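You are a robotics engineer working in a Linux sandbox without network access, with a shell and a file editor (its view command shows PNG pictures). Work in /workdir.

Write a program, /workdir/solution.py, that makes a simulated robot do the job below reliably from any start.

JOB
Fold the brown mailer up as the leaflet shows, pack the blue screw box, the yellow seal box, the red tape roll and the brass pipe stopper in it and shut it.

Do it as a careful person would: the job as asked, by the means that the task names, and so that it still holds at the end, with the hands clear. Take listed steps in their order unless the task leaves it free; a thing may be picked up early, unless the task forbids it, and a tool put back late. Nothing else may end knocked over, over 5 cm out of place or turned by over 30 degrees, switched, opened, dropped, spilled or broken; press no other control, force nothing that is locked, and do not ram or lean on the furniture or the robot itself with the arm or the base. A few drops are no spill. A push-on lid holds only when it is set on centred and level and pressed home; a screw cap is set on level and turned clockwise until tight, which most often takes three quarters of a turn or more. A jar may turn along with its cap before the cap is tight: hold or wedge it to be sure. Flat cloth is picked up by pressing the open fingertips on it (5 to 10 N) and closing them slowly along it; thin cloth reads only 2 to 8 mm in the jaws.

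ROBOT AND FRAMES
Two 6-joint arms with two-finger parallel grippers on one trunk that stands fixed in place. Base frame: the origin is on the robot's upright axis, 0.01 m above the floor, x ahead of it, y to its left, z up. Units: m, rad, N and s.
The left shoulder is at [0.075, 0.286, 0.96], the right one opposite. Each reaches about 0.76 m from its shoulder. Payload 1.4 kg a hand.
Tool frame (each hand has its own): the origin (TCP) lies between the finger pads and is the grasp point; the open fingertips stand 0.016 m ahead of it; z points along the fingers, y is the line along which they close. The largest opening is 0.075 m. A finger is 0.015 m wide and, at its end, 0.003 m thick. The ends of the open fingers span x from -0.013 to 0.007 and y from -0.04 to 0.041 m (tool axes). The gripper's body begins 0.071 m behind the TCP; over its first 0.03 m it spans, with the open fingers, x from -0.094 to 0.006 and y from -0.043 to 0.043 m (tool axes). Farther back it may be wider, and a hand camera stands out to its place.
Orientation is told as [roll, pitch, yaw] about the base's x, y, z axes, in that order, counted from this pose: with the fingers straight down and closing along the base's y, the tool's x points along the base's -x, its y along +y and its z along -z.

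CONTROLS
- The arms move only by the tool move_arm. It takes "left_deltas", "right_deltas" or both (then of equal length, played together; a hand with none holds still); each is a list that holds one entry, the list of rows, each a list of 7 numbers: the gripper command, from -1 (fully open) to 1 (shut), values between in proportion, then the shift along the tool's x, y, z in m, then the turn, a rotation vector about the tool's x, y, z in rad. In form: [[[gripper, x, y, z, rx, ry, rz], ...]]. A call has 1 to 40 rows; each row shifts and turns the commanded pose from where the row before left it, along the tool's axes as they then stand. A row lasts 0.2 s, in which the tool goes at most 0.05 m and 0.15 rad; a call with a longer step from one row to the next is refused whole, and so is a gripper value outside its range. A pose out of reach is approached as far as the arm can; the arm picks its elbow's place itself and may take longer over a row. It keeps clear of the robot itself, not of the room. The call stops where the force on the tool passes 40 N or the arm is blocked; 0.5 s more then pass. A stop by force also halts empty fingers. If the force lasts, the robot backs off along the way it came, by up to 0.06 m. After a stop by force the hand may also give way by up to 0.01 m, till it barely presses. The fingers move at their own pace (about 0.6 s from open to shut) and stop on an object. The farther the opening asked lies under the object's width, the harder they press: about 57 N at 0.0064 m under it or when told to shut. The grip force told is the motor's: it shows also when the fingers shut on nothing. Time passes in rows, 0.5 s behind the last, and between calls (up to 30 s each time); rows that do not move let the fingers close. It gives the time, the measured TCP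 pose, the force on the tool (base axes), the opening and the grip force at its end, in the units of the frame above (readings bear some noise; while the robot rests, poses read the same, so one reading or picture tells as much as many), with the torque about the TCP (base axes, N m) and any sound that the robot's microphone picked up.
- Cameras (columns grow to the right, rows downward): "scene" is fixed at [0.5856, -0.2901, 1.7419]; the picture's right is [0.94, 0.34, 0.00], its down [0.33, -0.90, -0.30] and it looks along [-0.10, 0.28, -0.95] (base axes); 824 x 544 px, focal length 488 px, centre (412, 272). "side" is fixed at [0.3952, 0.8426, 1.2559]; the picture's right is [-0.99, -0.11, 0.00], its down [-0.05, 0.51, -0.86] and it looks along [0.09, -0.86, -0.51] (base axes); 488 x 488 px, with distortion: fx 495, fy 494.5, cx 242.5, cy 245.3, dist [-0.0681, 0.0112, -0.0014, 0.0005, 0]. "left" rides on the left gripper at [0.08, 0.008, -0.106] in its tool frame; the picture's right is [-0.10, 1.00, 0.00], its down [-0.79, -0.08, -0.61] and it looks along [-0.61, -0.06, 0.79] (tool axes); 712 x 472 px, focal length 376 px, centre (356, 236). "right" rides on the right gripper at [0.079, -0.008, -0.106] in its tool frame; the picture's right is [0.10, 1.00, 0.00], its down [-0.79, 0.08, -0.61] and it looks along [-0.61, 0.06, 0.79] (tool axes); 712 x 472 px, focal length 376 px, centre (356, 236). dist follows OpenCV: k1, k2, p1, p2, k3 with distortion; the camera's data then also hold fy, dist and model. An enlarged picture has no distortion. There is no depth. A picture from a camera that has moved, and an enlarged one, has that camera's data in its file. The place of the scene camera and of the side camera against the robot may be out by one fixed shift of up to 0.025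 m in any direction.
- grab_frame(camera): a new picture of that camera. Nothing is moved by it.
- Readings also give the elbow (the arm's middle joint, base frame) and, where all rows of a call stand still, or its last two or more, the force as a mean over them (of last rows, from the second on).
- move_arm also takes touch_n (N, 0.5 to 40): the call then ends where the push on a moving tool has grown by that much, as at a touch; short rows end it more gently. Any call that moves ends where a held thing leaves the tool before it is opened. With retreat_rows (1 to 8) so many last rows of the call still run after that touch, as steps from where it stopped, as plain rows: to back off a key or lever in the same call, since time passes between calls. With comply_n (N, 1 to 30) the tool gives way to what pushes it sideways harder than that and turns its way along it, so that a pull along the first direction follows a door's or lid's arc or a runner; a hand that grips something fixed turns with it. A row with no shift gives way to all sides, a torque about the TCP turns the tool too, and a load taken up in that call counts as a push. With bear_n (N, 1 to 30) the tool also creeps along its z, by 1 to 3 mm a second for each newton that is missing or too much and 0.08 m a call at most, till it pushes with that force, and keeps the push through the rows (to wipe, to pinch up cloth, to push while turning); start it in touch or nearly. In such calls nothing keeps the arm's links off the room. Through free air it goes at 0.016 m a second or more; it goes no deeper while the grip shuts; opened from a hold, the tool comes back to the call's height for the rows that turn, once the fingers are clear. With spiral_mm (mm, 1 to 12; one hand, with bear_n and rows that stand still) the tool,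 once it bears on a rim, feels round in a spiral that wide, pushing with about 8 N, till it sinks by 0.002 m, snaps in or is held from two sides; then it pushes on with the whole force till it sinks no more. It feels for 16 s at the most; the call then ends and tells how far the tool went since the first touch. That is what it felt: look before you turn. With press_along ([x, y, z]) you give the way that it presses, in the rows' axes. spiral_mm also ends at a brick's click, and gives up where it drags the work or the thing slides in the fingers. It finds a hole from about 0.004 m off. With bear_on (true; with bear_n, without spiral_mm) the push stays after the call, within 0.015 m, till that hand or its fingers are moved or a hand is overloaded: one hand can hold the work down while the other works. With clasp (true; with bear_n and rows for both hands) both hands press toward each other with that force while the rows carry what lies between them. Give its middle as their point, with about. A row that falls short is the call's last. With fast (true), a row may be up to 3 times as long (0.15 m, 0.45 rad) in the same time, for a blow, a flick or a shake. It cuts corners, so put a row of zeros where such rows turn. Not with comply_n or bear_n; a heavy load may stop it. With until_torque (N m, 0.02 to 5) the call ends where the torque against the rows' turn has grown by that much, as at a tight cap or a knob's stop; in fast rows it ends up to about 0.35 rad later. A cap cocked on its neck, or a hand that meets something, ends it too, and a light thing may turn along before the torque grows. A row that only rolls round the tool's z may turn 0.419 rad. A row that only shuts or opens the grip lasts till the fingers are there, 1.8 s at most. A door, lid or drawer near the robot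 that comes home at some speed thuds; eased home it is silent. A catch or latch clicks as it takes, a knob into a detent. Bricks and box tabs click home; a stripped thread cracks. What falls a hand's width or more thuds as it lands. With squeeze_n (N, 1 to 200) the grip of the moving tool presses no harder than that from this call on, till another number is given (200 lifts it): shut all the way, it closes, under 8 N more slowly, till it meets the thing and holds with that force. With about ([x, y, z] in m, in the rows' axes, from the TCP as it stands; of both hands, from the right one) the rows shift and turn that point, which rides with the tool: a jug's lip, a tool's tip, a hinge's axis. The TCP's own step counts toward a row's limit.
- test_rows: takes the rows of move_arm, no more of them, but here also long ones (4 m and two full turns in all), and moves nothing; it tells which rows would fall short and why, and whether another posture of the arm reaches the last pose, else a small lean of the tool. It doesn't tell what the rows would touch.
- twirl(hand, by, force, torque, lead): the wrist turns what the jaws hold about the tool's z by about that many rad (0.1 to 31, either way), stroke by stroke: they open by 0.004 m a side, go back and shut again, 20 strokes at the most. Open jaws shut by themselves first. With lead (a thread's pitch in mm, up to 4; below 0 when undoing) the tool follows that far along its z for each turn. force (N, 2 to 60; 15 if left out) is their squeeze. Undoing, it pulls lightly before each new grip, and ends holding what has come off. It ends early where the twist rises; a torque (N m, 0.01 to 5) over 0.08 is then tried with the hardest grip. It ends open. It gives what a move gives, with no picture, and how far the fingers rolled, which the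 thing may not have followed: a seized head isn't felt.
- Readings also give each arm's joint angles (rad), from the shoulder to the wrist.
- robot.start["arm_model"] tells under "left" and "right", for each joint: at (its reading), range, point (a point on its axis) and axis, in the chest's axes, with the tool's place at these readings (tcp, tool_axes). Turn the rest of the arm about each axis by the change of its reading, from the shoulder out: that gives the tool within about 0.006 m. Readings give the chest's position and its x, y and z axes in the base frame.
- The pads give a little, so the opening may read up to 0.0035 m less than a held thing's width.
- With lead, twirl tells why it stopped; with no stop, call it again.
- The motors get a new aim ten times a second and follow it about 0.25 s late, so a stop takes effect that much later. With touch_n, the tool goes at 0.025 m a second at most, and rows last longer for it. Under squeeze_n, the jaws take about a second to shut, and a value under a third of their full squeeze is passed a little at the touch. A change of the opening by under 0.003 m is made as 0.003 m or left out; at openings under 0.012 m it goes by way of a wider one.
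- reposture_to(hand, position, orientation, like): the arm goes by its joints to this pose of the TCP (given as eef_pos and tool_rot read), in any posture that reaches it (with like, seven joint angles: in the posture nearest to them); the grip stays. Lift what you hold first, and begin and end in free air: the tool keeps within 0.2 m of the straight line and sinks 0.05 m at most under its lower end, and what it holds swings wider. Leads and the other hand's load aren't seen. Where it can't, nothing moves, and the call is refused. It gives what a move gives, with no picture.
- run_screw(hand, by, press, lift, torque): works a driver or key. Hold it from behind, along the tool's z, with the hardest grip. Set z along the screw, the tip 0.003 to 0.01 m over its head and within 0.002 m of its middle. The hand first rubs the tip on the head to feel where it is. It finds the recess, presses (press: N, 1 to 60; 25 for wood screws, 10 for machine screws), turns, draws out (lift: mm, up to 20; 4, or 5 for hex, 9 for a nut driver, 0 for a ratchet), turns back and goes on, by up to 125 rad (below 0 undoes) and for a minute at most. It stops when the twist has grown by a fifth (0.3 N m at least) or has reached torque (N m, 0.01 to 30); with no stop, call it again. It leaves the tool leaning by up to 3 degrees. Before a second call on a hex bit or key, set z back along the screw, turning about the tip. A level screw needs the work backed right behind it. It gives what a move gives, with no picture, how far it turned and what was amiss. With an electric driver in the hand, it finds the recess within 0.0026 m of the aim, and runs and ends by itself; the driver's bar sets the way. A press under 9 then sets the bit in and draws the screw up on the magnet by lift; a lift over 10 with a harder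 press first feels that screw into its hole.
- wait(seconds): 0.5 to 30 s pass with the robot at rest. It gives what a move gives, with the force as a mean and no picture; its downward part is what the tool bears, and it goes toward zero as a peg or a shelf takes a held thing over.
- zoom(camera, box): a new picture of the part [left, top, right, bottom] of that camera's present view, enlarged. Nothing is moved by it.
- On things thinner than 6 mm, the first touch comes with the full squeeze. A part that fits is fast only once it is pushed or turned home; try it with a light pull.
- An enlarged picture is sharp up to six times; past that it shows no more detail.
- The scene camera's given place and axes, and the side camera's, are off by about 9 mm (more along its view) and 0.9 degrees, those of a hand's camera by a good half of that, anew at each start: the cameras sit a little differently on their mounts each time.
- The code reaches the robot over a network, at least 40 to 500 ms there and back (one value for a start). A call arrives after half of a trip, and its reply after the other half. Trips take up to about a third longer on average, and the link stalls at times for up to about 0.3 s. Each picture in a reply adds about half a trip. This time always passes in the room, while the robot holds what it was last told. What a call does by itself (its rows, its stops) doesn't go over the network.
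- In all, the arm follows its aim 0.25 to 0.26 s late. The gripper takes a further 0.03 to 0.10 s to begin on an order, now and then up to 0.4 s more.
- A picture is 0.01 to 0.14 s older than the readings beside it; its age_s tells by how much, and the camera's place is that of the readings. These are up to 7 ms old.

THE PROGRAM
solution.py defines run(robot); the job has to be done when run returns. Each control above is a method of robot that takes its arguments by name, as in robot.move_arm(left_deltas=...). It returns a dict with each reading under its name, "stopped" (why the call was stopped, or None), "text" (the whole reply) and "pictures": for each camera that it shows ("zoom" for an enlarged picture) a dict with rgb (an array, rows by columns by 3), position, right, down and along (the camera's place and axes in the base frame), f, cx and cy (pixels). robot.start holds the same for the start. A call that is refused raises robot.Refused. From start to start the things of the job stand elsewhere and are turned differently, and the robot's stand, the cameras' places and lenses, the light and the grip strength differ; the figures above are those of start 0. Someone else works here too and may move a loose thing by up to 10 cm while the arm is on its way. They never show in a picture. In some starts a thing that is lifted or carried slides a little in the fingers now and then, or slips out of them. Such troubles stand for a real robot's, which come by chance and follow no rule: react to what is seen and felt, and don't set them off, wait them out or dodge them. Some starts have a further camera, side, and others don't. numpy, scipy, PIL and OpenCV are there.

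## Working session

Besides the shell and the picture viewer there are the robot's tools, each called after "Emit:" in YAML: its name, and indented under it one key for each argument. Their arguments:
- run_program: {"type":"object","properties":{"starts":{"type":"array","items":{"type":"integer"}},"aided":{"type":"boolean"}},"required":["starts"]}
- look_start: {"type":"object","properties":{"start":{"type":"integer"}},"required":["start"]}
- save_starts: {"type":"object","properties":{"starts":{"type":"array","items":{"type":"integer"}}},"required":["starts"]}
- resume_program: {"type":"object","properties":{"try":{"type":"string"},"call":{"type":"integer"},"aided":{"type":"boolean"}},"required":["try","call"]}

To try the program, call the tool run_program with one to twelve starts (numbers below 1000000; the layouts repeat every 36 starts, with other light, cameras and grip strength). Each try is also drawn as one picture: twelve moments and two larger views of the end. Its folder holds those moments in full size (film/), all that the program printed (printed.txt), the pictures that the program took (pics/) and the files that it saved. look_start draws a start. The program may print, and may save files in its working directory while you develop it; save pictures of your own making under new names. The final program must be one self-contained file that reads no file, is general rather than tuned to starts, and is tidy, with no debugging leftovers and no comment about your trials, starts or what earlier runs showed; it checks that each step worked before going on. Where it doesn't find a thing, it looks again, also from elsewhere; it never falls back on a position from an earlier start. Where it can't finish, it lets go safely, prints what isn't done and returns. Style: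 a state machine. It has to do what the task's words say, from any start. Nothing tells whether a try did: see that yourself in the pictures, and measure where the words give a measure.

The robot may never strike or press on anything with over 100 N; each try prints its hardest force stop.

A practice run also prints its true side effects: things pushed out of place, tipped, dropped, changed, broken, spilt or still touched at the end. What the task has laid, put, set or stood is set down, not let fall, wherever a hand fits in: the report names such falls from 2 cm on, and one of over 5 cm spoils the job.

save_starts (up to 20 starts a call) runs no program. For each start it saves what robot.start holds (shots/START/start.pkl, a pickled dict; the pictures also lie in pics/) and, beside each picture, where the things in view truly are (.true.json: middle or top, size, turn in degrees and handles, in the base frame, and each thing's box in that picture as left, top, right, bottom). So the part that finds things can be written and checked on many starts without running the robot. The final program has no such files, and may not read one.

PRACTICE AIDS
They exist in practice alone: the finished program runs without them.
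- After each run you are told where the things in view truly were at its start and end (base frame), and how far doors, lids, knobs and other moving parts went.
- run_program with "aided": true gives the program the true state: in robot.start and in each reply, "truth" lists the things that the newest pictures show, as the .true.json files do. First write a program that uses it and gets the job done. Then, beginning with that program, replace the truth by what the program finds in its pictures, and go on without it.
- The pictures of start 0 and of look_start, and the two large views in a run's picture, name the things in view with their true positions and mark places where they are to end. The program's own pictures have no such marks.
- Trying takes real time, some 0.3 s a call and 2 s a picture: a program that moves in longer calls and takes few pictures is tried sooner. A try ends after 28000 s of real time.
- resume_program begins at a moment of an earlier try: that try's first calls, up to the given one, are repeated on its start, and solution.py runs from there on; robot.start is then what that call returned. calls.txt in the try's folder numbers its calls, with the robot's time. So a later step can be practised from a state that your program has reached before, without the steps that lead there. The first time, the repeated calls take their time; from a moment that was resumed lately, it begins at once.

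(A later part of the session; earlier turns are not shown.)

```bash
cd /workdir && cat src/60_hands.py
```

```text
# ---------------------------------------------------------------- choosing hands and places

FACE = CARD / 2 + .1    # of the card above its middle
HOVER = 60
OVERHANG = 50           # how far a corner of the base may stand out beyond what is known to be table
TIGHT, EASY = .06, .13  # of a hand's ease
DRAGGED = np.array([(195, 0, 0), (130, 0, 0), (55, 0, 0), (55, -90, 0), (40, 90, 0), (60, 175, 0)])     # spots on the blank
GAUGING = [(-40, 0, 130, 0, -10, 0), (0, 0, 70, 60, -10, 0), (0, 0, 60, -60, -10, 0), (0, 0, 70, 0, -35, 0),
           (-30, 0, 70, 0, -10, 35), (-30, 0, 70, 0, -10, -35), (-100, 60, 60, 0, 0, 0), (-100, -60, 60, 0, 0, 0)]


@dataclass
class Jaws:
    """A hand that works across a crease: it closes in the x-z plane of a frame on the mailer."""
    cell: Cell
    side: str
    local: np.ndarray
    flip: int       # the camera is on this side along the crease
    pitch: float    # the fingers point this far along the crease
    trim: np.ndarray = field(default_factory=lambda: np.zeros(3))
    ease: float = 0
    partners: list = ()     # the other hand's bearings for what it does meanwhile

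    @property
    def frame(self):
        return self.cell.place @ self.local @ shift(*self.trim)

    @property
    def arm(self):
        return self.cell.arms[self.side]

    def __call__(self, tilt, width, finger, x, z, force=(0, 0), grip=None, y=0):
        """The step with the tip of the inner (-1) or outer (1) finger, or their middle (0), at x and z.

        With no tilt the fingers point along -z; a positive tilt turns them toward x.
        """
        down = np.array([sin(tilt), 0, -cos(tilt)])
        pose = axes(np.array([x, y, z]) - 5 * abs(sin(self.pitch)) * down,
                    self.flip * (Y * cos(self.pitch) - down * sin(self.pitch)),
                    down * cos(self.pitch) + Y * sin(self.pitch))
        at = self.arm.tip + Y * self.flip * finger * width / 2
        return Step(self.frame @ pose @ shift(*-at), width if grip is None else grip,
                    self.frame[:3, :3] @ [force[0], 0, force[1]], at)

    def on_flap(self, angle, radius, push=0, grip=0, y=0):
        """The step with the fingers on both faces of the flap, this far from its crease."""
        return self(angle - 90, CARD, 0, radius * cos(angle), radius * sin(angle), (0, -push), grip, y)

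    def sweeping(self, name, angle, share=1., out=0, grip=None, radius=38, lean=0):
        """The step with one fingertip pushing the flap's back and the other one closing in behind its parent."""
        push = share * moment(name, angle, self.cell.angles.get(name, 0)) / radius
        force = push * np.array([-np.interp(angle, (120, 160), (1, 0)) * sin(angle), max(0, cos(angle))])
        z = radius * sin(angle) + FACE - 4 * max(0, cos(angle)) + 3 * force[1]      # the parent gives way
        return self(-90 - lean, max(6, z + np.interp(angle, (80, 100, 120), (20, 10, 1.5))) / cos(lean), -1,
                    radius * cos(angle) + FACE + out, z, force, grip).folding({name: max(0, angle)})

    def palming(self, width, point, push, tilt=0):
        """The step with the edge of the palm pressing down, and a little inward, on a point."""
        step = self(tilt, width, 0, 0, 0, (-push / 5, -push))
        return replace(step.moved(shift(*apply(self.frame, point) - apply(step.pose, PALM))), at=PALM)

    def palm(self):
        return apply(inv(self.frame) @ self.arm.pose(), PALM)

    def move(self, steps, **options):
        self.cell.move({self.side: steps}, **options)

    def tip(self, finger=0):
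        return apply(inv(self.frame) @ self.arm.pose(), self.arm.tip + Y * self.flip * finger * self.arm.width / 2)

    def lag(self, step):
        """The shift by which the fingertips have stayed behind a step."""
        return shift(*apply(step.pose, TIP) - apply(self.arm.pose(), TIP))

    def tilt(self):
        x, _, z = (inv(self.frame) @ self.arm.pose())[:3, 1] * self.flip
        return np.arctan2(z, x) / DEG

    def force(self):
        return -self.arm.force @ self.frame[:3, :3]

    def expect(self, thickness=CARD, slack=4):
        """Makes sure that the fingers hold something of this thickness."""
        if not max(.9, thickness - slack) < self.arm.width < thickness + slack:
            raise Setback(f'the {self.side} hand does not hold what it should')

    def land(self, tilt, width, finger, x, z=FACE, y=0):
        """Sets the fingertips down on the work and corrects its height by what they find."""
        self.move([self(tilt, width, finger, x, z + 6, y=y)])
        for _ in range(3):
            goal = self(tilt, width, finger, x, z - 1, (0, -7), y=y)
            self.move([self(tilt, width, finger, x, z, y=y), goal], pace=4)
            above = self.tip()[2] - apply(inv(self.frame) @ goal.pose, self.arm.tip)[2]
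            self.trim[2] += np.clip(above - 1, -6, 6)
            if self.force()[2] < -5:
                return
        raise Setback('the fingertips find nothing to stand on')


def first_leg(start, goal, gap):
    """Where a thing is first drawn to on a way to its goal that leaves it a gap, or None if there is no such way."""
    need = min(0, gap(start)) - 8
    for x, y in ((0, 0), (-30, 0), (0, 30), (0, -30), (-45, 35)):
        middle = shift(x, y) @ between(start, goal, .5)
        if all(gap(between(middle, end, part)) >= need for part, end in product((0, .25, .5, .75), (start, goal))):
            return middle if x or y else goal
    return None


def free_places(start, wish, gap, count, spacing=.25, turns=(0,), fits=lambda place: True):
    """So many places about the wished one, the nearest first, to which a thing can be drawn with its gap above 0."""
    offsets = np.array(list(product(range(-260, 201, 10), range(-320, 321, 16), turns)))
    need, given = min(0, gap(start)) - 1, [np.full(3, np.inf)]
    for x, y, yaw in offsets[np.argsort(norm(offsets * (1, 1, 4)), kind='stable')]:
        place, away = shift(x, y) @ wish @ turn(2, yaw * DEG), np.array([x, y, 4 * yaw])
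        if (norm(given - away).min() > 9 + spacing * norm(away) and fits(place) and gap(place) >= need
                and first_leg(start, place, gap) is not None):
            given.append(away)
            yield place
            if len(given) > count:
                return


def grips(name):
    """Where along its crease a flap can be taken: the front wall has a notch in its middle."""
    return [crease(name, along=along) for along in ((-30, 30, -55, 55) if name == 'front wall' else (0,))]


class Hands(Cell):
    """Chooses the hands for a piece of work, and brings the mailer to where they reach it."""

    station = None      # x, y and heading about which the present work is best reached

    def options(self, frames, steps, sides=SIDES, pitches=range(-40, 41, 10), flips=(1, -1), beside=None, first=BLADES):
        """The hands and their bearings, beginning with those that make the steps most comfortably."""
        rated = []
        for side, local, flip, pitch in product(sides, frames, flips, pitches):
            jaws = Jaws(self, side, local, flip, pitch)
            jaws.ease = self.ease(side, steps(jaws), beside, first)
            rated.append(jaws)
        return sorted(rated, key=lambda jaws: abs(jaws.pitch - np.mean(pitches)) / 600 * (jaws.ease > EASY)
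                      - min(jaws.ease, .2) - jaws.ease / 100 - (jaws.ease > EASY))

    def within_reach(self, plan):
        """The hand that plan chooses; before that, the mailer is moved if the hand would be cramped."""
        jaws = plan()
        for _ in range(2):
            if jaws.ease >= TIGHT or not self.bring(lambda: plan().ease, max(0, jaws.ease) + .02, jaws.ease < 0):
                break
            jaws = plan()
        if jaws.ease < 0:
            raise Setback('the hands do not reach the work')
        return jaws

    def choose(self, frames, steps, partner=None, **choices):
        """The best hand for these steps; partner gives, for a hand and its steps, the other one's bearings beside it."""
        def plan():
            options = self.options(frames, steps, **choices)
            options = [jaws for rank, jaws in enumerate(options)
                       if sum(better.side == jaws.side for better in options[:rank]) < 3]
            for jaws in options:
                if partner and jaws.ease >= 0:
                    jaws.partners = partner(jaws.side, steps(jaws))
                    jaws.ease = min(hand.ease for hand in [jaws, *jaws.partners])
                if jaws.ease > EASY:
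                    return jaws
            return max(options, key=lambda jaws: jaws.ease)
        jaws = self.within_reach(plan)
        self.park(other(jaws.side))
        return jaws

    def pressing(self, jaws):
        return [jaws(0, 60, 0, 0, 85), jaws(0, 60, 0, 0, FACE, (0, -22))]

    def presser(self, side, steps):
        """The best bearing of a hand to press the blank to the table while the one on this side makes its steps."""
        far = -np.sign(apply(inv(self.place), steps[-1].pose[:3, 3])[0])
        spots = [level(far * x, 5, 0, yaw) for x, yaw in product((45, 90, 125), range(0, 180, 45))]
        return self.options(spots, self.pressing, [other(side)], range(-40, 41, 20), beside=self.sweep(side, steps))[:1]

    def press(self, jaws):
        self.travel(jaws.side, self.pressing(jaws)[0])
        jaws.land(0, 60, 0, 0)
        jaws.move(self.pressing(jaws)[1:])

    def take(self, jaws, steps, thickness=CARD, squeeze=200):
        """Goes to the first of the steps, makes the others, and sees that the fingers then hold a wall."""
        self.travel(jaws.side, steps[0])
        jaws.move(steps[1:], squeeze=squeeze)
        jaws.expect(thickness)

    def withdraw(self, side):
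        """Eases a hand that presses on something, and lifts it off."""
        arm = self.arms[side]
        pose = arm.pose()
        inward = unit((arm.shoulder - pose[:3, 3]) * [1, 1, 0])
        ways = [[Step(shift(*way * far) @ pose, arm.width) for far in (2, 40, 80)]
                for way in (Z, -pose[:3, 2], Z + .4 * inward, Z + .4 * X)]
        self.move({side: max(ways, key=lambda steps: min(.05, self.ease(side, steps[1:], self.sweep(other(side)))))},
                  pace=20)

    def release(self, side, width):
        """Eases a hand that holds something, opens it and lifts it off."""
        arm = self.arms[side]
        self.move({side: [Step(arm.pose(), opening) for opening in [arm.opening] * 3 + [width] * 2]})
        self.withdraw(side)

    def along(self, step, name, angles):
        """The step moved along with a panel as the folds go on to these angles."""
        angles = {**step.angles, **angles}
        before, after = (self.place @ panel_frames({**self.angles, **folds})[NAMES.index(name)]
                         for folds in (step.angles, angles))
        return step.moved(after @ inv(before)).folding(angles)

    def survey(self, count):
        """Finds the flat blank, and calibrates the arms and the cameras on so many pictures of it by each hand."""
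        def from_above():
            self.park(*SIDES)
            self.place = find_mailer(self.view('scene'), self.place, {}, 300, range(-180, 180, 5))
            fit = self.match(self.overhead(apply(self.place, (0, 60, 0)), 280), doubt=(30, 30, 30, 1, 1, 10))
            if fit.share < .6:
                raise Setback('the blank is not to be seen')
            return fit.place

        def taken(side):
            return sum(shot[0] == side for shot in self.shots)
        self.shots = []
        seen = from_above()
        self.place = level(*seen[:3, 3], heading(seen))
        for side, arm in self.arms.items():
            for x, y, z, yaw, pitch, roll in GAUGING:
                away = (self.place[:3, 3] - arm.shoulder) * [1, 1, 0]
                step = Step(level(*self.place[:3, 3], heading(axes(X, away, Z)))
                            @ turn(1, pitch * DEG, (x + np.clip(norm(away), 320, 455) - norm(away), y, z))
                            @ turn(0, roll * DEG) @ turn(2, yaw * DEG) @ turn(1, np.pi), OPEN)
                steps = [step.moved(shift(far, arm.sign * far / 2, far / 4)) for far in range(0, 161, 20)]    # off the trunk
                steps = [step for step in steps if self.ease(side, [step]) > .1]
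                if steps and taken(side) < count:
                    self.gauge(side, steps[0])
            self.park(side)
        place, self.height = self.place, self.place[2, 3]
        moved = norm(to_vector(inv(seen) @ from_above())[[0, 1, 5]])
        self.p('survey', [taken(side) for side in SIDES], fm(moved), fm(to_vector(place)[[0,1,2,5]],0), *[fm(np.std([to_vector(inv(a.tool(a.true_angles(s[1])))@place@s[2]@inv(a.mount)) for s in self.shots if s[0]==a.side]+[np.zeros(6)],0)[:3],1)+' |' for a in self.arms.values()])
        if moved > 4 or min(map(taken, SIDES)) < count / 2:
            raise Setback('the blank was moved, or the hands saw too little of it')
        self.place, self.scene_error = place, place @ inv(seen) @ self.scene_error

    def map_table(self):
        """Finds the tray and the leaflet; the table is known to be there between them and the blank."""
        self.search(TRAY)
        points = [apply(self.place, EDGE_POINT), *(thing.outline() for thing in self.things.values())]
        leaflet = find_leaflet(self.view('scene'), self.place)
        if leaflet is not None:
            self.leaflet, self.lean = fence(leaflet), unit(leaflet.mean(0) - self.place[:3, 3]) / 2
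            points.append(leaflet)
        self.table = fence(np.concatenate(points))

    def feel_tips(self, side):
        """Learns by touching the base how far the fingertips stand out."""
        jaws = self.choose([level(0, 0, 0, yaw) for yaw in (0, 90)], lambda jaws: [jaws(0, 30, 0, 0, z) for z in (0, 60)],
                           sides=[side], pitches=range(-30, 31, 15))
        self.travel(side, jaws(0, 30, 0, 0, 40))
        jaws.land(0, 30, 0, 0)
        jaws.arm.tip, jaws.trim = jaws.arm.tip + jaws.trim, np.zeros(3)
        jaws.move([jaws(0, 30, 0, 0, z) for z in (5, HOVER)], pace=20)

    def rims(self):
        """Points all over the mailer as it is folded now, in its own frame."""
        return carried(panel_frames(self.angles)[EDGE_PANEL[::4]], EDGE_POINT[::4])

    def bring(self, rate=lambda: 1, least=0, keen=True):
        """Moves the mailer to the free place nearest to its station that rates well; tells whether there is one."""
        def gap(place):
            points = apply(place, rims)
            return min(self.clutter(points).min() - margin, box_distance(points - 20 * Z, *TRUNK[0]).min() - 15,
                       OVERHANG - outside(self.table, points[EDGE_PANEL[::4] == 0]).max())

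        def rated(place):
            """The mailer will end up a little beside its goal, and that has to do as well."""
            rating = np.inf
            for x, y in ((0, 0), (6, 6), (-6, -6), (6, -6), (-6, 6)):
                self.place = shift(x, y) @ place
                rating = min(rating, rate() + TIGHT * bool(x)) if rating > best[0] else rating
            return rating, place
        rims, start, best = self.rims(), self.place, (least, None)
        wish = level(*self.station[:2], self.height, self.station[2])
        for spacing, count, margin in ((.2, 80, 17), (.06, 500, 5))[:1 + keen]:
            for place in free_places(start, wish, gap, count, spacing, range(-42, 43, 6)):
                best = max(best, rated(place), key=lambda pair: pair[0])
                if best[0] > EASY:
                    break
            if best[0] >= TIGHT:
                break
        self.place, goal = start, best[1]
        self.p('bring', fm(to_vector(start)[[0,1,5]],0), '->', goal is not None and fm(to_vector(goal)[[0,1,5]],0), fm(best[0],2))
        for _ in range(5):
            if goal is None or norm(to_vector(inv(goal) @ self.place)[[0, 1, 5]] / (9, 9, 3)) < 1:
                break
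            leg = first_leg(self.place, goal, gap)
            (self.tow if self.angles.get('front wall', 0) > 70 else self.slide)(goal if leg is None else leg)
            self.locate()
        return goal is not None

    def haul(self, paths, squeeze=200):
        """Takes hands through their steps, and on by as much as friction has held the soft arms back."""
        def onward(side, step):
            return [step.moved(shift(*lags[side], (self.arms[side].force + step.force)[2] / STIFFNESS))]
        ends = {side: apply(path[-1].pose, TIP) for side, path in paths.items()}
        for _ in range(3):
            self.move(paths, pace=10, squeeze=squeeze)
            lags = {side: (end - apply(self.arms[side].pose(), TIP))[:2] for side, end in ends.items()}
            paths = {side: onward(side, path[-1]) for side, path in paths.items()}
            self.p(' lag', *[fm([*l,self.arms[s].force[2]],0)+' |' for s,l in lags.items()])
            if max(map(norm, lags.values())) < 3 or min(self.ease(*path) for path in paths.items()) < .01:
                break

    def slide(self, goal):
        """Drags the blank over the table with a fingertip of each hand, as far toward the goal as they reach."""
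        def dragging(jaws):
            first = jaws(0, 10, 0, 0, FACE)
            places = [between(self.place, goal, part) for part in np.linspace(0, 1, 5)]
            track = [apply(place, jaws.local[:3, 3]) for place in places]
            return [first.back(70, 10)] + [
                replace(first.moved(shift(*point - track[0])), force=5 * unit(point - last) - 14 * Z, place=place)
                for last, point, place in zip(track[:1] + track, track, places)]
        frames = panel_frames(self.angles)
        spots = [spot for spot in np.r_[DRAGGED, DRAGGED * [-1, 1, 1]]
                 if frames[panel_at(spot)][2, 2] > .999 and outside(self.table, apply(goal, spot)) < OVERHANG / 2]
        for share in (1, .6, .6, .6):
            goal = between(self.place, goal, share)
            able = [[jaws for spot in spots
                     for jaws in self.options([axes(spot, cross(apply(inv(self.place), arm.shoulder) - spot, Z), Z)],
                                              dragging, [side], range(-45, 16, 15), [1])[:1] if jaws.ease > TIGHT]
                    for side, arm in self.arms.items()]
            pairs = [(min(norm(left.local[:2, 3] - right.local[:2, 3]) / 1000, left.ease,
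                          self.ease('right', dragging(right), self.sweep('left', dragging(left)))), left, right)
                     for left, right in product(*able)]
            ease, *hands = max(pairs, key=lambda pair: pair[0], default=[0])
            if ease > .1:
                break
        else:
            raise Setback('the hands cannot drag the blank')
        self.p('slide', share, fm(ease,2), *[(jaws.local[:2, 3], jaws.pitch) for jaws in hands])
        self.park('right')
        for jaws in hands:
            self.travel(jaws.side, dragging(jaws)[0])
            jaws.land(0, 10, 0, 0)
        self.haul({jaws.side: dragging(jaws)[1:] for jaws in hands})
        self.place = goal
        for side in SIDES:
            self.withdraw(side)

    def towing(self, frames, start, goal, grip, mailer):
        """The best hand, and its steps, to draw a thing from start to goal by a wall: angle, height and opening."""
        def steps(jaws):
            over, beside, held = (jaws.on_flap(angle, radius + more, 0, width)
                                  for more, width in ((55, opening), (0, opening), (0, 0)))
            return [replace(step.moved(place @ inv(start)), place=place if mailer else None) for step, place in
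                    zip([over, beside, *[held] * 6, beside, over], [start, start, *places, goal, goal])]
        angle, radius, opening = grip
        places = [between(start, goal, part) for part in np.linspace(0, 1, 6)]
        jaws = self.options(frames, steps)[0]
        return jaws, steps(jaws)

    def draw(self, jaws, path, squeeze=200):
        self.park(other(jaws.side))
        self.take(jaws, path[:2] + path[2:3] * 4, squeeze=squeeze)
        self.haul({jaws.side: path[3:-2]}, squeeze)
        jaws.move([Step(jaws.arm.pose(), path[-1].width)] * 2 + path[-1:], squeeze=squeeze)

    def tow(self, goal):
        """Draws the mailer by its standing front wall, as far toward the goal as one hand reaches."""
        for share in (1, .6, .6):
            goal = between(self.place, goal, share)
            jaws, path = self.towing(grips('front wall'), self.place, goal, (self.angles['front wall'], 40, 44), True)
            if jaws.ease > .02:
                self.p('tow', share, jaws.side, jaws.pitch, fm(jaws.ease,2))
                self.draw(jaws, path)
                self.place = goal
                return
        raise Setback('no hand can draw the mailer')
```

```bash
cd /workdir && cat src/40_vision.py && cat /tmp/t7.py && cat devx.py
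```

```text
# ---------------------------------------------------------------- pictures

BROWN = .34     # log(red / blue) of the card beyond that of grey things


def camera_pose(picture):
    return axes(np.array(picture['position']) * 1000, picture['right'], picture['along'])


def disc(size):
    return cv2.getStructuringElement(cv2.MORPH_ELLIPSE, (size, size))


class View:
    """A picture with its camera and its colour features; tints counts the colours in that camera's earlier ones."""

    def __init__(self, picture, pose, tints=0):
        self.pose, self.rgb = pose, np.asarray(picture['rgb'])
        self.focal = np.array([picture['f'], picture.get('fy') or picture['f']])
        self.centre = np.array([picture['cx'], picture['cy']])
        self.size = np.array(self.rgb.shape[1::-1])
        if picture.get('dist') is not None:
            lens = np.r_[np.c_[np.diag(self.focal), self.centre - .5], [Z]]
            self.rgb = cv2.undistort(self.rgb, lens, np.array(picture['dist'], float))
        red, green, blue = np.moveaxis(cv2.GaussianBlur(self.rgb.astype(np.float32), (0, 0), .7) + 3, -1, 0)
        self.light = np.log((red + green + blue) / 3)
        warm, fresh = np.log(red / blue), np.log(green / np.sqrt(red * blue))
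        self.fresh = fresh - np.median(fresh[abs(fresh) < .15])
        self.tints = tints + np.histogram(warm[(green > 60) & (red < 250) & (abs(self.fresh) < .1)], 100, (-.2, .8))[0]
        counts = ndimage.gaussian_filter1d(self.tints * 1., 2) + 1
        grey = -.195 + .01 * np.argmax(np.sqrt(counts[:50]) + np.sqrt(counts[34:84]))
        self.warm = warm - np.float32(grey)
        likely = (abs(self.fresh) < .1) & (self.warm < 2 * BROWN)
        self.card = np.clip(self.warm / BROWN, 0, 1) * likely
        self.brown = red - np.float32(np.exp(grey)) * blue
        self.seen = np.ones(red.shape, np.float32)

    def project(self, points, pose=None):
        local = apply(inv(self.pose if pose is None else pose), points)
        depth = local[..., 2]
        return self.centre + self.focal * local[..., :2] / np.maximum(depth, 1)[..., None], depth

    def pixels(self):
        return np.stack(np.meshgrid(*map(np.arange, self.size)), -1) + .5

    def rays(self, pixels):
        flat = (np.asarray(pixels, float) - self.centre) / self.focal
        return np.concatenate([flat, np.ones(flat.shape[:-1] + (1,))], -1) @ self.pose[:3, :3].T

    def on_plane(self, pixels, height):
        rays = self.rays(pixels)
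        return self.pose[:3, 3] + rays * ((height - self.pose[2, 3]) / np.minimum(rays[..., 2:], -1e-3))

    @staticmethod
    def sample(image, pixels):
        pixels = np.clip(pixels - .5, -9, 9999).astype(np.float32)
        return cv2.remap(image, pixels.reshape(len(pixels), -1, 2), None, cv2.INTER_LINEAR).reshape(pixels.shape[:-1])

    def coloured(self, hues):
        hue = (np.arctan2(self.fresh, self.warm) / DEG - hues[0]) % 360
        mask = ((hue < hues[1] - hues[0]) & (np.hypot(self.fresh, self.warm - .15) > .5)).astype(np.uint8)
        return cv2.morphologyEx(cv2.morphologyEx(mask, cv2.MORPH_OPEN, disc(3)), cv2.MORPH_CLOSE, disc(5))

    def hide_balls(self, centres, radii):
        for pixel, depth, radius in zip(*self.project(centres), radii):
            if depth > radius + 20:
                cv2.circle(self.seen, pixel.astype(int).tolist(), int(self.focal[0] * (radius + 14) / depth), 0, -1)

    def hide_box(self, corners):
        ends = (np.array(corners) - self.pose[:3, 3])[:, None, None] / self.rays(self.pixels())
        self.seen[np.maximum(ends.min(0).max(-1), 0) < ends.max(0).min(-1)] = 0

    def hide_hand(self, tool, width):
        blade = [(7, -1, 17), (-6, -1, 17), (7, 4, 17), (-6, 4, 17),
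                 (7, -1, -66), (-80, -1, -66), (7, 26, -66), (-80, 26, -66)]
        body = list(product((9, -99), (-max(44, width / 2 + 26), max(44, width / 2 + 26)), (-63, -110)))
        for corners in [(np.array(blade) + [0, width / 2, 0]) * [1, k, 1] for k in (1, -1)] + [body]:
            hull = cv2.convexHull(self.project(apply(tool, corners))[0].astype(np.int32))
            cv2.fillPoly(self.seen, [hull], 0)
            cv2.polylines(self.seen, [hull], True, 0, 9)


def find_apex(view, near):
    """The pixel of the fingertip that points up the picture near this one."""
    left, top = int(near[0]) - 36, int(near[1]) - 36
    patch = cv2.GaussianBlur(view.rgb[top:top + 84, left:left + 72, 0].astype(np.float32), (0, 0), .6)
    patch = cv2.resize(patch, None, fx=4, fy=4, interpolation=cv2.INTER_CUBIC)
    dark, bright = np.percentile(patch[-40:], 10), np.median(patch[:120])
    limit = dark + .4 * (bright - dark)
    for _ in range(3):
        labels, _ = ndimage.label(cv2.morphologyEx((patch < limit).astype(np.uint8), cv2.MORPH_OPEN,
                                                   cv2.getStructuringElement(cv2.MORPH_ELLIPSE, (13, 13))))
        counts = np.bincount(labels[-1], minlength=2)[1:]
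        rows, columns = np.nonzero(labels == counts.argmax() + 1)
        if not counts.any() or rows.min() < 8:
            return None
        end = rows.min()
        crown = columns[rows < end + 14]
        middle = int(crown.mean())
        dark = np.median(patch[rows, columns][rows < end + 50])
        bright = np.median(patch[max(0, end - 24):end - 6, max(0, middle - 24):middle + 24])
        limit = (dark + bright) / 2
    if bright < 1.5 * dark or np.ptp(crown) > 44:
        return None
    return np.array([left + (crown.mean() + .5) / 4, top + np.sort(rows)[12] / 4])


def find_camera_place(view, mount):
    """Where on the tool the hand's camera sits, by the tips of the open fingers."""
    tips = np.array([(6, -OPEN / 2 - 1.5, 15.5), (6, OPEN / 2 + 1.5, 15.5)])
    pixels = [find_apex(view, near) for near in view.project(tips, mount)[0]]
    if any(pixel is None for pixel in pixels):
        return None
    rays = view.rays(pixels) @ view.pose[:3, :3] @ mount[:3, :3].T
    lengths = np.linalg.lstsq(np.c_[-rays[0], rays[1]], tips[1] - tips[0], rcond=None)[0]
    return (tips - rays * lengths[:, None]).mean(0)


class Rims:
    """The rims of the mailer that a view should show: outlines, and cut edges in front of card."""

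    def __init__(self, view, place, angles):
        frames, eye = place @ panel_frames(angles), view.pose[:3, 3]
        own = frames[EDGE_PANEL]
        middle, face = carried(own, EDGE_POINT), own[:, :3, 2]
        out = carried(own, EDGE_OUT) - own[:, :3, 3]
        raised = middle[:, 2] > place[2, 3] + 6
        bare = EDGE_CUT & raised & (dot(out, unit(eye - middle)) > .3)
        lift = np.sign(dot(face, eye - middle)) * CARD / 2 * ~bare
        points = middle + face * lift[:, None]
        pixel, depth = view.project(points)
        normal = unit((view.project(points + cross(face, out))[0] - pixel)[:, ::-1] * [-1, 1])
        normal *= np.sign(dot(normal, view.project(points + out)[0] - pixel))[:, None]
        shown = (depth > 30) & (view.sample(view.seen, pixel) > .9) & (first_hit(frames, eye, points) > 1 - 5 / depth)
        beside = normal * np.clip(2 * view.focal[0] / np.maximum(depth, 1), 2, 5)[:, None]
        outer, inner = (np.isfinite(first_hit(frames, eye, eye + view.rays(pixel + k * beside))) for k in (1, -2))
        outline = inner & ~outer
        keep = shown & (outline | bare)
        self.panel, self.flat = EDGE_PANEL[keep], (EDGE_POINT + lift[:, None] * Z)[keep]
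        self.pixel, self.normal, self.outline, self.depth = pixel[keep], normal[keep], outline[keep], depth[keep]
        crowd = np.exp(-(cdist(self.pixel, self.pixel) * self.depth / view.focal[0]) ** 2 / 8).sum(1)
        self.worth = np.minimum(1, 1.7 / crowd)         # points that fall together count as one

    def search(self, view, reach):
        """For each rim point how many pixels outward the picture shows it, and how clearly."""
        blur = max(1., reach / 10)
        steps = np.arange(-reach - 3 * blur - 4, reach + 3 * blur + 4.1, .5)
        line = self.pixel[:, None] + self.normal[:, None] * steps[:, None]
        beside = 1.5 * self.normal[:, None, ::-1] * [-1, 1]

        def profile(image, sigma, order=0):
            values = sum(view.sample(image, line + k * beside) for k in (-1, 0, 1)) / 3
            return ndimage.gaussian_filter1d(values, 2 * sigma, 1, order) * (5 * sigma) ** order
        step = np.clip(-profile(view.card, blur + 1, 1), 0, 1)
        sharp = -profile(view.brown, blur, 1) / np.maximum(profile(view.brown, blur).max(1, keepdims=True), 8)
        groove = profile(view.light, max(blur, 2), 2) * profile(view.card, 5) * .8
        score = np.where(self.outline[:, None], np.minimum(3 * step, 1) * sharp, groove)
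        score *= (profile(view.seen, blur + 1) > .97) * (abs(steps) <= reach)
        rows, best = np.arange(len(score)), (score * (1 - .4 * (steps / reach) ** 2)).argmax(1)
        before, peak, after = (score[rows, best + k] for k in (-1, 0, 1))
        fine = np.clip(.25 * (before - after) / np.minimum(before - 2 * peak + after, -1e-6), -.5, .5)
        return steps[best] + fine, peak * (before > 0) * (after > 0)


def find_mailer(view, place, angles, reach, turns):
    """The mailer's rough place on the table, up to reach away and turned by one of the turns."""
    cell, half = 3, 120
    span = np.arange(-half - reach // cell, half + reach // cell + 1) * cell
    ground = apply(place, np.stack([*np.meshgrid(span, span), np.zeros((len(span),) * 2)], -1))
    pixels, depth = view.project(ground)
    shown = (np.clip(4 * view.sample(view.card, pixels) - 2, -1, 1) * view.sample(view.seen, pixels) * (depth > 30))
    inner = ground[reach // cell:, reach // cell:][:2 * half + 1, :2 * half + 1]
    shape = np.isfinite(first_hit(place @ panel_frames(angles), view.pose[:3, 3], inner.reshape(-1, 3)))
    shape = shape.reshape(inner.shape[:2]).astype(np.float32)
    found = []
    for angle in turns:
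        turned = cv2.warpAffine(shape, cv2.getRotationMatrix2D((half, half), -float(angle), 1), shape.shape)
        scores = cv2.matchTemplate(shown.astype(np.float32), turned, cv2.TM_CCORR)
        away = span[half:len(span) - half]
        scores -= .5 * np.hypot(*np.meshgrid(away, away)) + abs(angle)
        row, column = np.unravel_index(scores.argmax(), scores.shape)
        found.append((scores.max(), away[column], away[row], 0, angle))
    return place @ level(*max(found)[1:])


def find_angle(view, place, angles, name, choices):
    """Of the choices, the fold angle at which the picture shows most of the rims that move with it."""
    def score(angle):
        rims = Rims(view, place, {**angles, name: angle})
        return dot(np.minimum(rims.search(view, 5)[1], .6) - .15, rims.worth) if len(rims.panel) else 0
    return max(choices, key=score)


@dataclass
class Fit:
    place: np.ndarray
    angles: dict
    matched: np.ndarray     # rim points of each panel that the picture shows where they should be
    share: float            # of all rim points that it should show


def fit_mailer(view, place, angles, doubt, free=(), reaches=(14, 8, 4, 3, 3)):
    """Moves the mailer's place, within about doubt, and the free angles onto the picture's edges."""
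    def state(v):
        return place @ from_vector(v), {**angles, **{n: angles.get(n, 0) + d for n, d in zip(loose, v[6:])}}
    loose = {**{name: 1.5 for name, angle in angles.items() if abs(angle) > 5}, **dict.fromkeys(free, 10)}
    spread = np.r_[doubt, list(loose.values())]
    v = np.zeros(len(spread))
    for reach in reaches:
        rims = Rims(view, *state(v))
        if len(rims.panel) < 10:
            return Fit(place, angles, np.zeros(len(NAMES)), 0)
        offset, clarity = rims.search(view, reach)
        target = rims.pixel + rims.normal * offset[:, None]
        weight = (clarity > .25) * np.where(rims.outline, 1, .5)

        def misses(v):
            moved, folds = state(v)
            points = carried((moved @ panel_frames(folds))[rims.panel], rims.flat)
            return np.r_[dot(view.project(points)[0] - target, rims.normal) * weight, 2 * v / spread]

        def loss(squares):
            out = np.array([np.log1p(squares), 1 / (1 + squares), 0 * squares])
            out[0, -len(v):], out[1, -len(v):] = squares[-len(v):], 1
            return out
        v = least_squares(misses, v, loss=loss, f_scale=reach / 5, max_nfev=8).x
    good = (weight > 0) * (abs(misses(v)[:-len(v)]) < 2) * rims.worth
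    return Fit(*state(v), np.bincount(rims.panel, good, len(NAMES)), good.sum() / rims.worth.sum())


def evenly(corners):
    """Points evenly spread round a polygon."""
    ring = np.r_[corners, corners[:1]]
    lengths = np.r_[0, np.cumsum(norm(np.diff(ring, axis=0)))]
    return np.stack([np.interp(np.linspace(0, lengths[-1], 60), lengths, part) for part in ring.T], -1)


def fit_thing(view, kind, stance, start, rim):
    """Moves a thing that rests in this stance from start onto the rim of a patch.

    Gives how likely it lies so, how well its outline fits, and the thing.
    """
    size = abs(stance[:3, :3]) @ kind.size
    points, normals = (apply(stance, part) for part in kind.skin())
    points[:, 2] += size[2] / 2
    scale = view.project(start[:3, 3])[1] / view.focal[0]

    def shown(frame):
        facing = dot(normals, unit(apply(inv(frame), view.pose[:3, 3]) - points))
        return view.project(apply(frame, points[facing >= min(.12, np.quantile(facing, .8))]))[0]

    def gaps(v):
        return (outside(fence(shown(start @ level(*v[:2], 0, v[2]))), rim) + .5) * scale
    v, slack = np.zeros(3), 1 + scale + size.max() / 80
    for soft in (size.max() / 5, 2 * slack):      # what hides a part of the thing only draws the patch's rim inward
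        v = least_squares(lambda v: np.maximum(gap := gaps(v), soft * np.tanh(gap / soft)), v, max_nfev=10).x
    frame = start @ level(*v[:2], 0, v[2])
    areas = [cv2.contourArea(cv2.convexHull(np.float32(pixels))) for pixels in (rim, shown(frame))]
    score = np.exp(-(gaps(v) / slack) ** 2 / 2).mean() * min(areas) / max(areas)
    lying = Lying(frame, size, kind.rounding * round(abs(stance[2, 2])), kind.hollow)
    top = evenly(view.project(replace(lying, size=size - 5).outline() + size[2] * Z)[0])
    own, ground, shows = (np.stack([view.sample(view.warm, pixels), view.sample(view.fresh, pixels)], -1)
                          for pixels in (*(rim + k * (rim - rim.mean(0)) for k in (-.15, .2)), top))
    bare = norm(shows - np.median(ground, 0)) < .3 * norm(np.median(own, 0) - np.median(ground, 0))
    return score - bare.mean() / 2, score, lying


def find_patches(view, kind, floor):
    """Rim and foot of each patch that has about a kind's colour and size; floor tells the height under a point."""
    contours = cv2.findContours(view.coloured(kind.hues), cv2.RETR_EXTERNAL, cv2.CHAIN_APPROX_NONE)[0]
    patches, parted = [], combinations(sorted(contours, key=cv2.contourArea)[-5:], 2)       # as by a label
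    for contour in [*contours, *(np.r_[a, b] for a, b in parted if cdist(a[:, 0], b[:, 0]).min() < len(b) / 6)]:
        corners = cv2.convexHull(contour)[:, 0]
        rim = evenly(corners + .5)
        height = floor(view.on_plane(rim.mean(0), floor(0 * Z) + kind.size[2] / 2))
        middle = view.on_plane(rim.mean(0), height + kind.size[2] / 2)
        share = cv2.contourArea(corners) * (view.project(middle)[1] / view.focal[0]) ** 2 / np.prod(kind.size[:2])
        if .15 < share < 2.5 and norm(middle[:2]) < 1100:
            patches.append((abs(np.log(share)), rim, np.r_[middle[:2], height]))
    return [patch[1:] for patch in sorted(patches, key=lambda patch: patch[0])[:4]]


def find_thing(view, kind, floor):
    """The thing of this kind that fits one of the patches best, or None."""
    patches = find_patches(view, kind, floor)
    for stances, need in (([np.eye(4)], .62), ([turn(0, np.pi), turn(0, np.pi / 2), turn(1, np.pi / 2)], .8)):
        _, score, lying = max((fit_thing(view, kind, stance, level(*foot, yaw) @ shift(y=kind.size[1] / 12), rim)
                               for (rim, foot), stance, yaw in product(patches, stances, range(0, 360, 45))),
                              key=lambda fit: fit[0], default=(0, 0, None))
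        view.score = score
        if score > need:
            return lying
    return None


def find_leaflet(view, place):
    """Points on the table around the largest printed area with brown drawings that is not the blank, or None."""
    ground = view.on_plane(view.pixels(), place[2, 3])
    known = (panel_at(apply(inv(place), ground)) >= 0) | (view.fresh > .2) | (view.seen < .5)
    ink = (cv2.morphologyEx(view.light, cv2.MORPH_BLACKHAT, disc(7)) > .12) > cv2.dilate(np.uint8(known), disc(25))
    printed = cv2.morphologyEx(cv2.morphologyEx(np.uint8(ink), cv2.MORPH_CLOSE, disc(35)), cv2.MORPH_OPEN, disc(21))
    drawn = ((view.card > .6) & (view.light > np.median(view.light) - .8)
             & (cv2.morphologyEx(view.light, cv2.MORPH_BLACKHAT, np.ones((41, 41))) > .3))
    labels = ndimage.label(printed)[0]
    counts = np.bincount(labels[drawn], minlength=2)[1:]
    return ground[labels == counts.argmax() + 1] if counts.max() > 400 else None
import sys; sys.path.insert(0,'/workdir')
from rp import *
import t_room
ims=[];lab=[]
for d in sorted(glob.glob('runs/116_*')):
    n=int(d.split('start')[1]); c=t_room.cell(n); true=c.place
    for v in pickle.load(open(d+'/views.pkl','rb')):
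        L=find_leaflet(v,true); im=v.rgb.copy(); im[v.seen<.5,2]=120
        if L is not None: cv2.polylines(im,[cv2.convexHull(v.project(L)[0].astype(np.int32))],True,(255,0,0),3)
        p=find_mailer(v,level(380,0,750,0),{},300,range(-180,180,5)); f=fit_mailer(v,p,{},(30,30,30,4,4,10),(),(30,20,14,8,4,3,3))
        ims.append(cv2.resize(im,(712,472))); lab.append(f'{n} {f.share:.2f}/{f.matched.sum():.0f} '+fm(to_vector(inv(true)@f.place)[[0,1,2,5]],0))
sheet(ims,5,.42,labels=lab)
import sys,os,copy,pickle,json
sys.path.insert(0,'/workdir')
import full
from full import *
import lib
Arm.drift=np.zeros(3)
from t_vis import draw
def short(n): return {'tuck':'tf','left wing':'llw','right wing':'rlw'}.get(n) or ''.join(w[0] for w in n.split())
fm=lambda v,n=1:' '.join(f'{x:.{n}f}' for x in np.ravel(v))
class DevMixin:
    def setup(s,call=0,st=None):
        s.log=open('log.txt','w'); s.n=call; s.st=st or {}; s.npic=0; s.truth={}; s.dry=False; s.verbose=0
    def p(s,*a): print(*a,file=s.log,flush=True)
    def save(s):
        s.st[s.n]=pickle.dumps({k:v for k,v in s.__dict__.items() if k not in('robot','log','st','n','npic','lastview','truth','heard','dry')}); pickle.dump(s.st,open('st.pkl','wb'))
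    def call(s,name,**a):
        if name!='move_arm': s.save()
        r=super().call(name,**a); s.n+=1; s.t=r.get('t')
        if name in('zoom','grab_frame'): s.truth={t['name'].replace('brown mailer ',''):t for t in r.get('truth',[])}
        for k,v in r.items():
            if name not in('zoom','grab_frame') and not k.startswith(('left','right','chest','truth','pictures','text','stopped','arm_model','stops')) and k!='t': s.p(f'  c{s.n}',k,v)
        if r.get('stopped'): s.p(f'  c{s.n} STOP',r['stopped'][:110])
        for l in r['text'].split('\n'):
            if any(w in l.lower() for w in ('out of reach',)): s.p(f'  c{s.n} !!',l[:170])
        s.save(); return r
    def view(s,camera,box=None):
        s.lastview=v=super().view(camera,box); return v
    def shot(s,v,place=None,angles=None):
        cv2.imwrite(f'v{s.npic}.png',draw(v,s.place if place is None else place,s.angles if angles is None else angles)[...,::-1]); cv2.imwrite(f'r{s.npic}.png',v.rgb[...,::-1])
        pickle.dump(dict(pose=v.pose,focal=v.focal,centre=v.centre,seen=np.packbits(v.seen>.5),place=s.place,angles=s.angles,truth=s.truth),open(f'r{s.npic}.pkl','wb')); s.npic+=1
    def true_angles(s): return ' '.join(f"{''.join(w[0] for w in k.split())}{t['now']:.0f}" for k,t in sorted(s.truth.items()) if abs(t.get('now',0))>1.5 and (abs(t.get('now',0)-90)>1.6 or 'lid' in k or 'tuck' in k))
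    def match(s,view,free=None,**k):
        f=super().match(view,free,**k); s.shot(view,f.place,f.angles)
        s.p(f'V{s.npic-1} c{s.n} {f.share:.2f}/{f.matched.sum():.0f} d',fm(to_vector(inv(s.place)@f.place)[[0,1,2,5]],0),*[f'{short(n)}={f.angles.get(n,0):.0f}/{f.matched[NAMES.index(n)]:.0f}' for n in free or()],'|',s.true_angles()); return f
    def see(s,note='',P=(0,0,30),r=150,cam='scene'):
        if cam=='side':
            c=s.robot.start['pictures']['side']; uv,z=lib.project(c,apply(s.place,P)); k=r*c['f']/z; uv=np.clip(uv,k,c['rgb'].shape[1::-1]-k*np.ones(2)); v=s.view('side',[*uv-k,*uv+k]); v.seen[:]=1
        else: v=s.overhead(apply(s.place,P),r) if cam=='scene' else s.view(cam)
        if cam=='scene' and 'front wall' not in s.truth:
            t=s.truth; s.overhead(apply(s.place,(0,0,30)),45); s.truth={**t,**s.truth}
        s.shot(v); s.p(f'S{s.npic-1} c{s.n}',note,s.true_angles(),s.true_place())
    def true_place(s):
        t=s.truth.get('brown mailer')
        return '@'+fm(apply(inv(s.place),np.array(t['centre'])*1000),0)+f" y{t['yaw']-heading(s.place):.0f} t{t['tilt']}"+s.true_goods() if t else ''
    def true_goods(s):
        t=s.truth['brown mailer']; F=inv(level(*np.array(t['centre'])*1000,t['yaw']))
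        return ''.join(f" {n.split()[0]}:{fm(p,0)}/{(s.truth[n]['yaw']-t['yaw']+45)%90-45:.0f}/{s.truth[n]['tilt']:.0f}" for n in GOODS if n in s.truth and abs(p:=apply(F,np.array(s.truth[n]['centre'])*1000)).max()<95)
    def watch(s,side,P,eye):
        a=s.arms[side]; P,eye=apply(s.place,P),apply(s.place,eye)
        st=max((Step(axes(eye,X,P-eye)@turn(2,r*DEG)@turn(0,-12*DEG)@inv(a.mount),OPEN) for r in range(0,360,15)),key=lambda t:s.ease(side,[t]))
        s.p('watch',fm(s.ease(side,[st]),2)); s.travel(side,st)
    def choose(s,*a,**k):
        j=super().choose(*a,**k); s.p('choose',j.side,j.flip,j.pitch,fm(j.local[:3,3],0),f'ease {j.ease:.2f}',*[f'| {k.flip} {k.pitch} {fm(k.local[:2,3],0)}' for k in j.partners]); return j
    def choose_pair(s,*a,**k):
        j0=super().choose_pair(*a,**k); s.p('pair',*[f'{j.side} {j.flip} {j.pitch} {fm(j.local[:2,3],0)} e{j.ease:.2f} |' for j in (j0,j0.holder)]); return j0
    def send(s,orders,pace,*a):
        s.save(); super().send(orders,pace,*a)
        for h in orders:
            e=to_vector(inv(s.arms[h].order)@s.arms[h].read)
            if pace>40 and (norm(e[:3])>4 or norm(e[3:])>1.2): s.p(f'  c{s.n} travel err',fm(e))
    def move(s,paths,**k):
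        try: super().move(paths,**k)
        except Setback as e:
            if 'cannot' in str(e):
                for h,st in paths.items(): q=s.arms[h].aim(st)[1]; s.p('  lee',fm(s.arms[h].leeway(q),2),'room',fm(s.room(h,s.arms[h].aim(st),st[0].width,None)),'q',fm(q[-1]/DEG,0))
            raise
    def tell(s,j,note=''):
        a=j.arm; s.p(f' c{s.n} {note} in',fm(j.tip(-1)),'out',fm(j.tip(1)[::2]),f'a{j.tilt():.1f} w{a.width:.1f} F',fm(a.force@j.frame[:3,:3],0))
class DevCell(DevMixin,Job): pass
def rundir(run):
    import glob
    if run=='-': return sorted(glob.glob('/workdir/runs/*'))[-1]
    n,_,k=str(run).partition('/'); return glob.glob(f'/workdir/runs/{int(n):03d}_start{k or "*"}')[0]
class Shim:
    def __init__(s,robot,start): s._r=robot; s.start=start
    def __getattr__(s,k): return getattr(s._r,k)
def make(robot,run=None,call=0):
    if run is None:
        c=DevCell(robot); c.setup(); pickle.dump({k:v for k,v in robot.start.items()},open('start.pkl','wb')); return c
    import glob,shutil
    d=rundir(run); shutil.copy(d+'/start.pkl','start.pkl')
    c=DevCell(Shim(robot,pickle.load(open('start.pkl','rb')))); st={k:v for k,v in pickle.load(open(d+'/st.pkl','rb')).items() if k<=call}
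    c.__dict__.update(pickle.loads(st[call])); c.setup(call,st)
    if hasattr(type(robot),'dry'): robot.attach(c); c.dry=True
    return c

_move=Jaws.move
def _told(j,steps,**k):
    import inspect
    f=inspect.stack()[1]
    try: _move(j,steps,**k)
    finally:
        if getattr(j.cell,'verbose',1) and (not j.cell.dry or 'v' in sys.argv): j.cell.tell(j,f.function)
Jaws.move=_told

def why(c,side,steps,beside=None):
    a=c.arms[side]; q,o=a.aim(steps); b=np.r_[a.undrifted(np.array([s.pose for s in steps]))-a.offset,o]; wd=max(s.width for s in steps); out=[]
    for qq,s in zip(q,steps):
        ce,r=a.balls(qq,s.width); fr=c.place@panel_frames({**c.angles,**s.angles})
        d=box_distance((ce-fr[:,None,:3,3])@fr[:,:3,:3],*BOUNDS)-r; d=np.r_[d,[ce[:,2]-c.place[2,3]-r]]; d[:,:BLADES]=99
        i,k=np.unravel_index(d.argmin(),d.shape); out.append((d.min(),f'{d.min():.0f}:{short((NAMES+["T"])[i])}/{k}'))
    L=np.c_[b-a.low,a.high-b,b[:,2]-.5]; i,k=np.unravel_index(L.argmin(),L.shape)
    return f'lee {L.min():.2f}(J{k%6+1}{"-+s"[k//6]}@{i%len(steps)}{"o"*(i//len(steps))}) trunk {c.room(side,(q,o),wd,None):.0f} oth {c.room(side,(q,o),wd,beside):.0f} clut {(c.clutter(a.balls(q,wd)[0])-r).min():.0f} card {min(out)[1]}@{np.argmin([o[0] for o in out])} q {fm(q[[0,-1],1:]/DEG,0)}'

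def _do(c,f,*a): c.p('==',c.n,f.__name__,*[x for x in a if isinstance(x,str)]); return f(*a)
DevMixin.do=_do
np.set_printoptions(precision=1,suppress=True)
DevMixin.why=why
full.fm=fm
_opt=Hands.options
def _options(s,frames,steps,*a,**k):
    o=_opt(s,frames,steps,*a,**k)
    if 'o' in sys.argv:
        for j in o[:8]: s.p('   opt',j.side,j.flip,j.pitch,fm(j.local[:3,3],0),why(s,j.side,steps(j),k.get('beside')))
    return o
DevCell.options=_options

class Halt(Exception): pass
def _failed(c):
    import traceback
    c.p('   at',*[x.name for x in traceback.extract_tb(sys.exc_info()[2])][1:]); c.fails=getattr(c,'fails',0)+1
    c.see('failed',(0,0,30),200)
    if c.fails>=getattr(c,'maxfails',99): raise Halt
DevMixin.failed=_failed
def go(c,state,maxfails=1,last=None):
    c.fails=0; c.maxfails=maxfails
    if last: setattr(DevCell,last,lambda c:None)
    try: c.work(getattr(c,state))
    except Halt: pass
```

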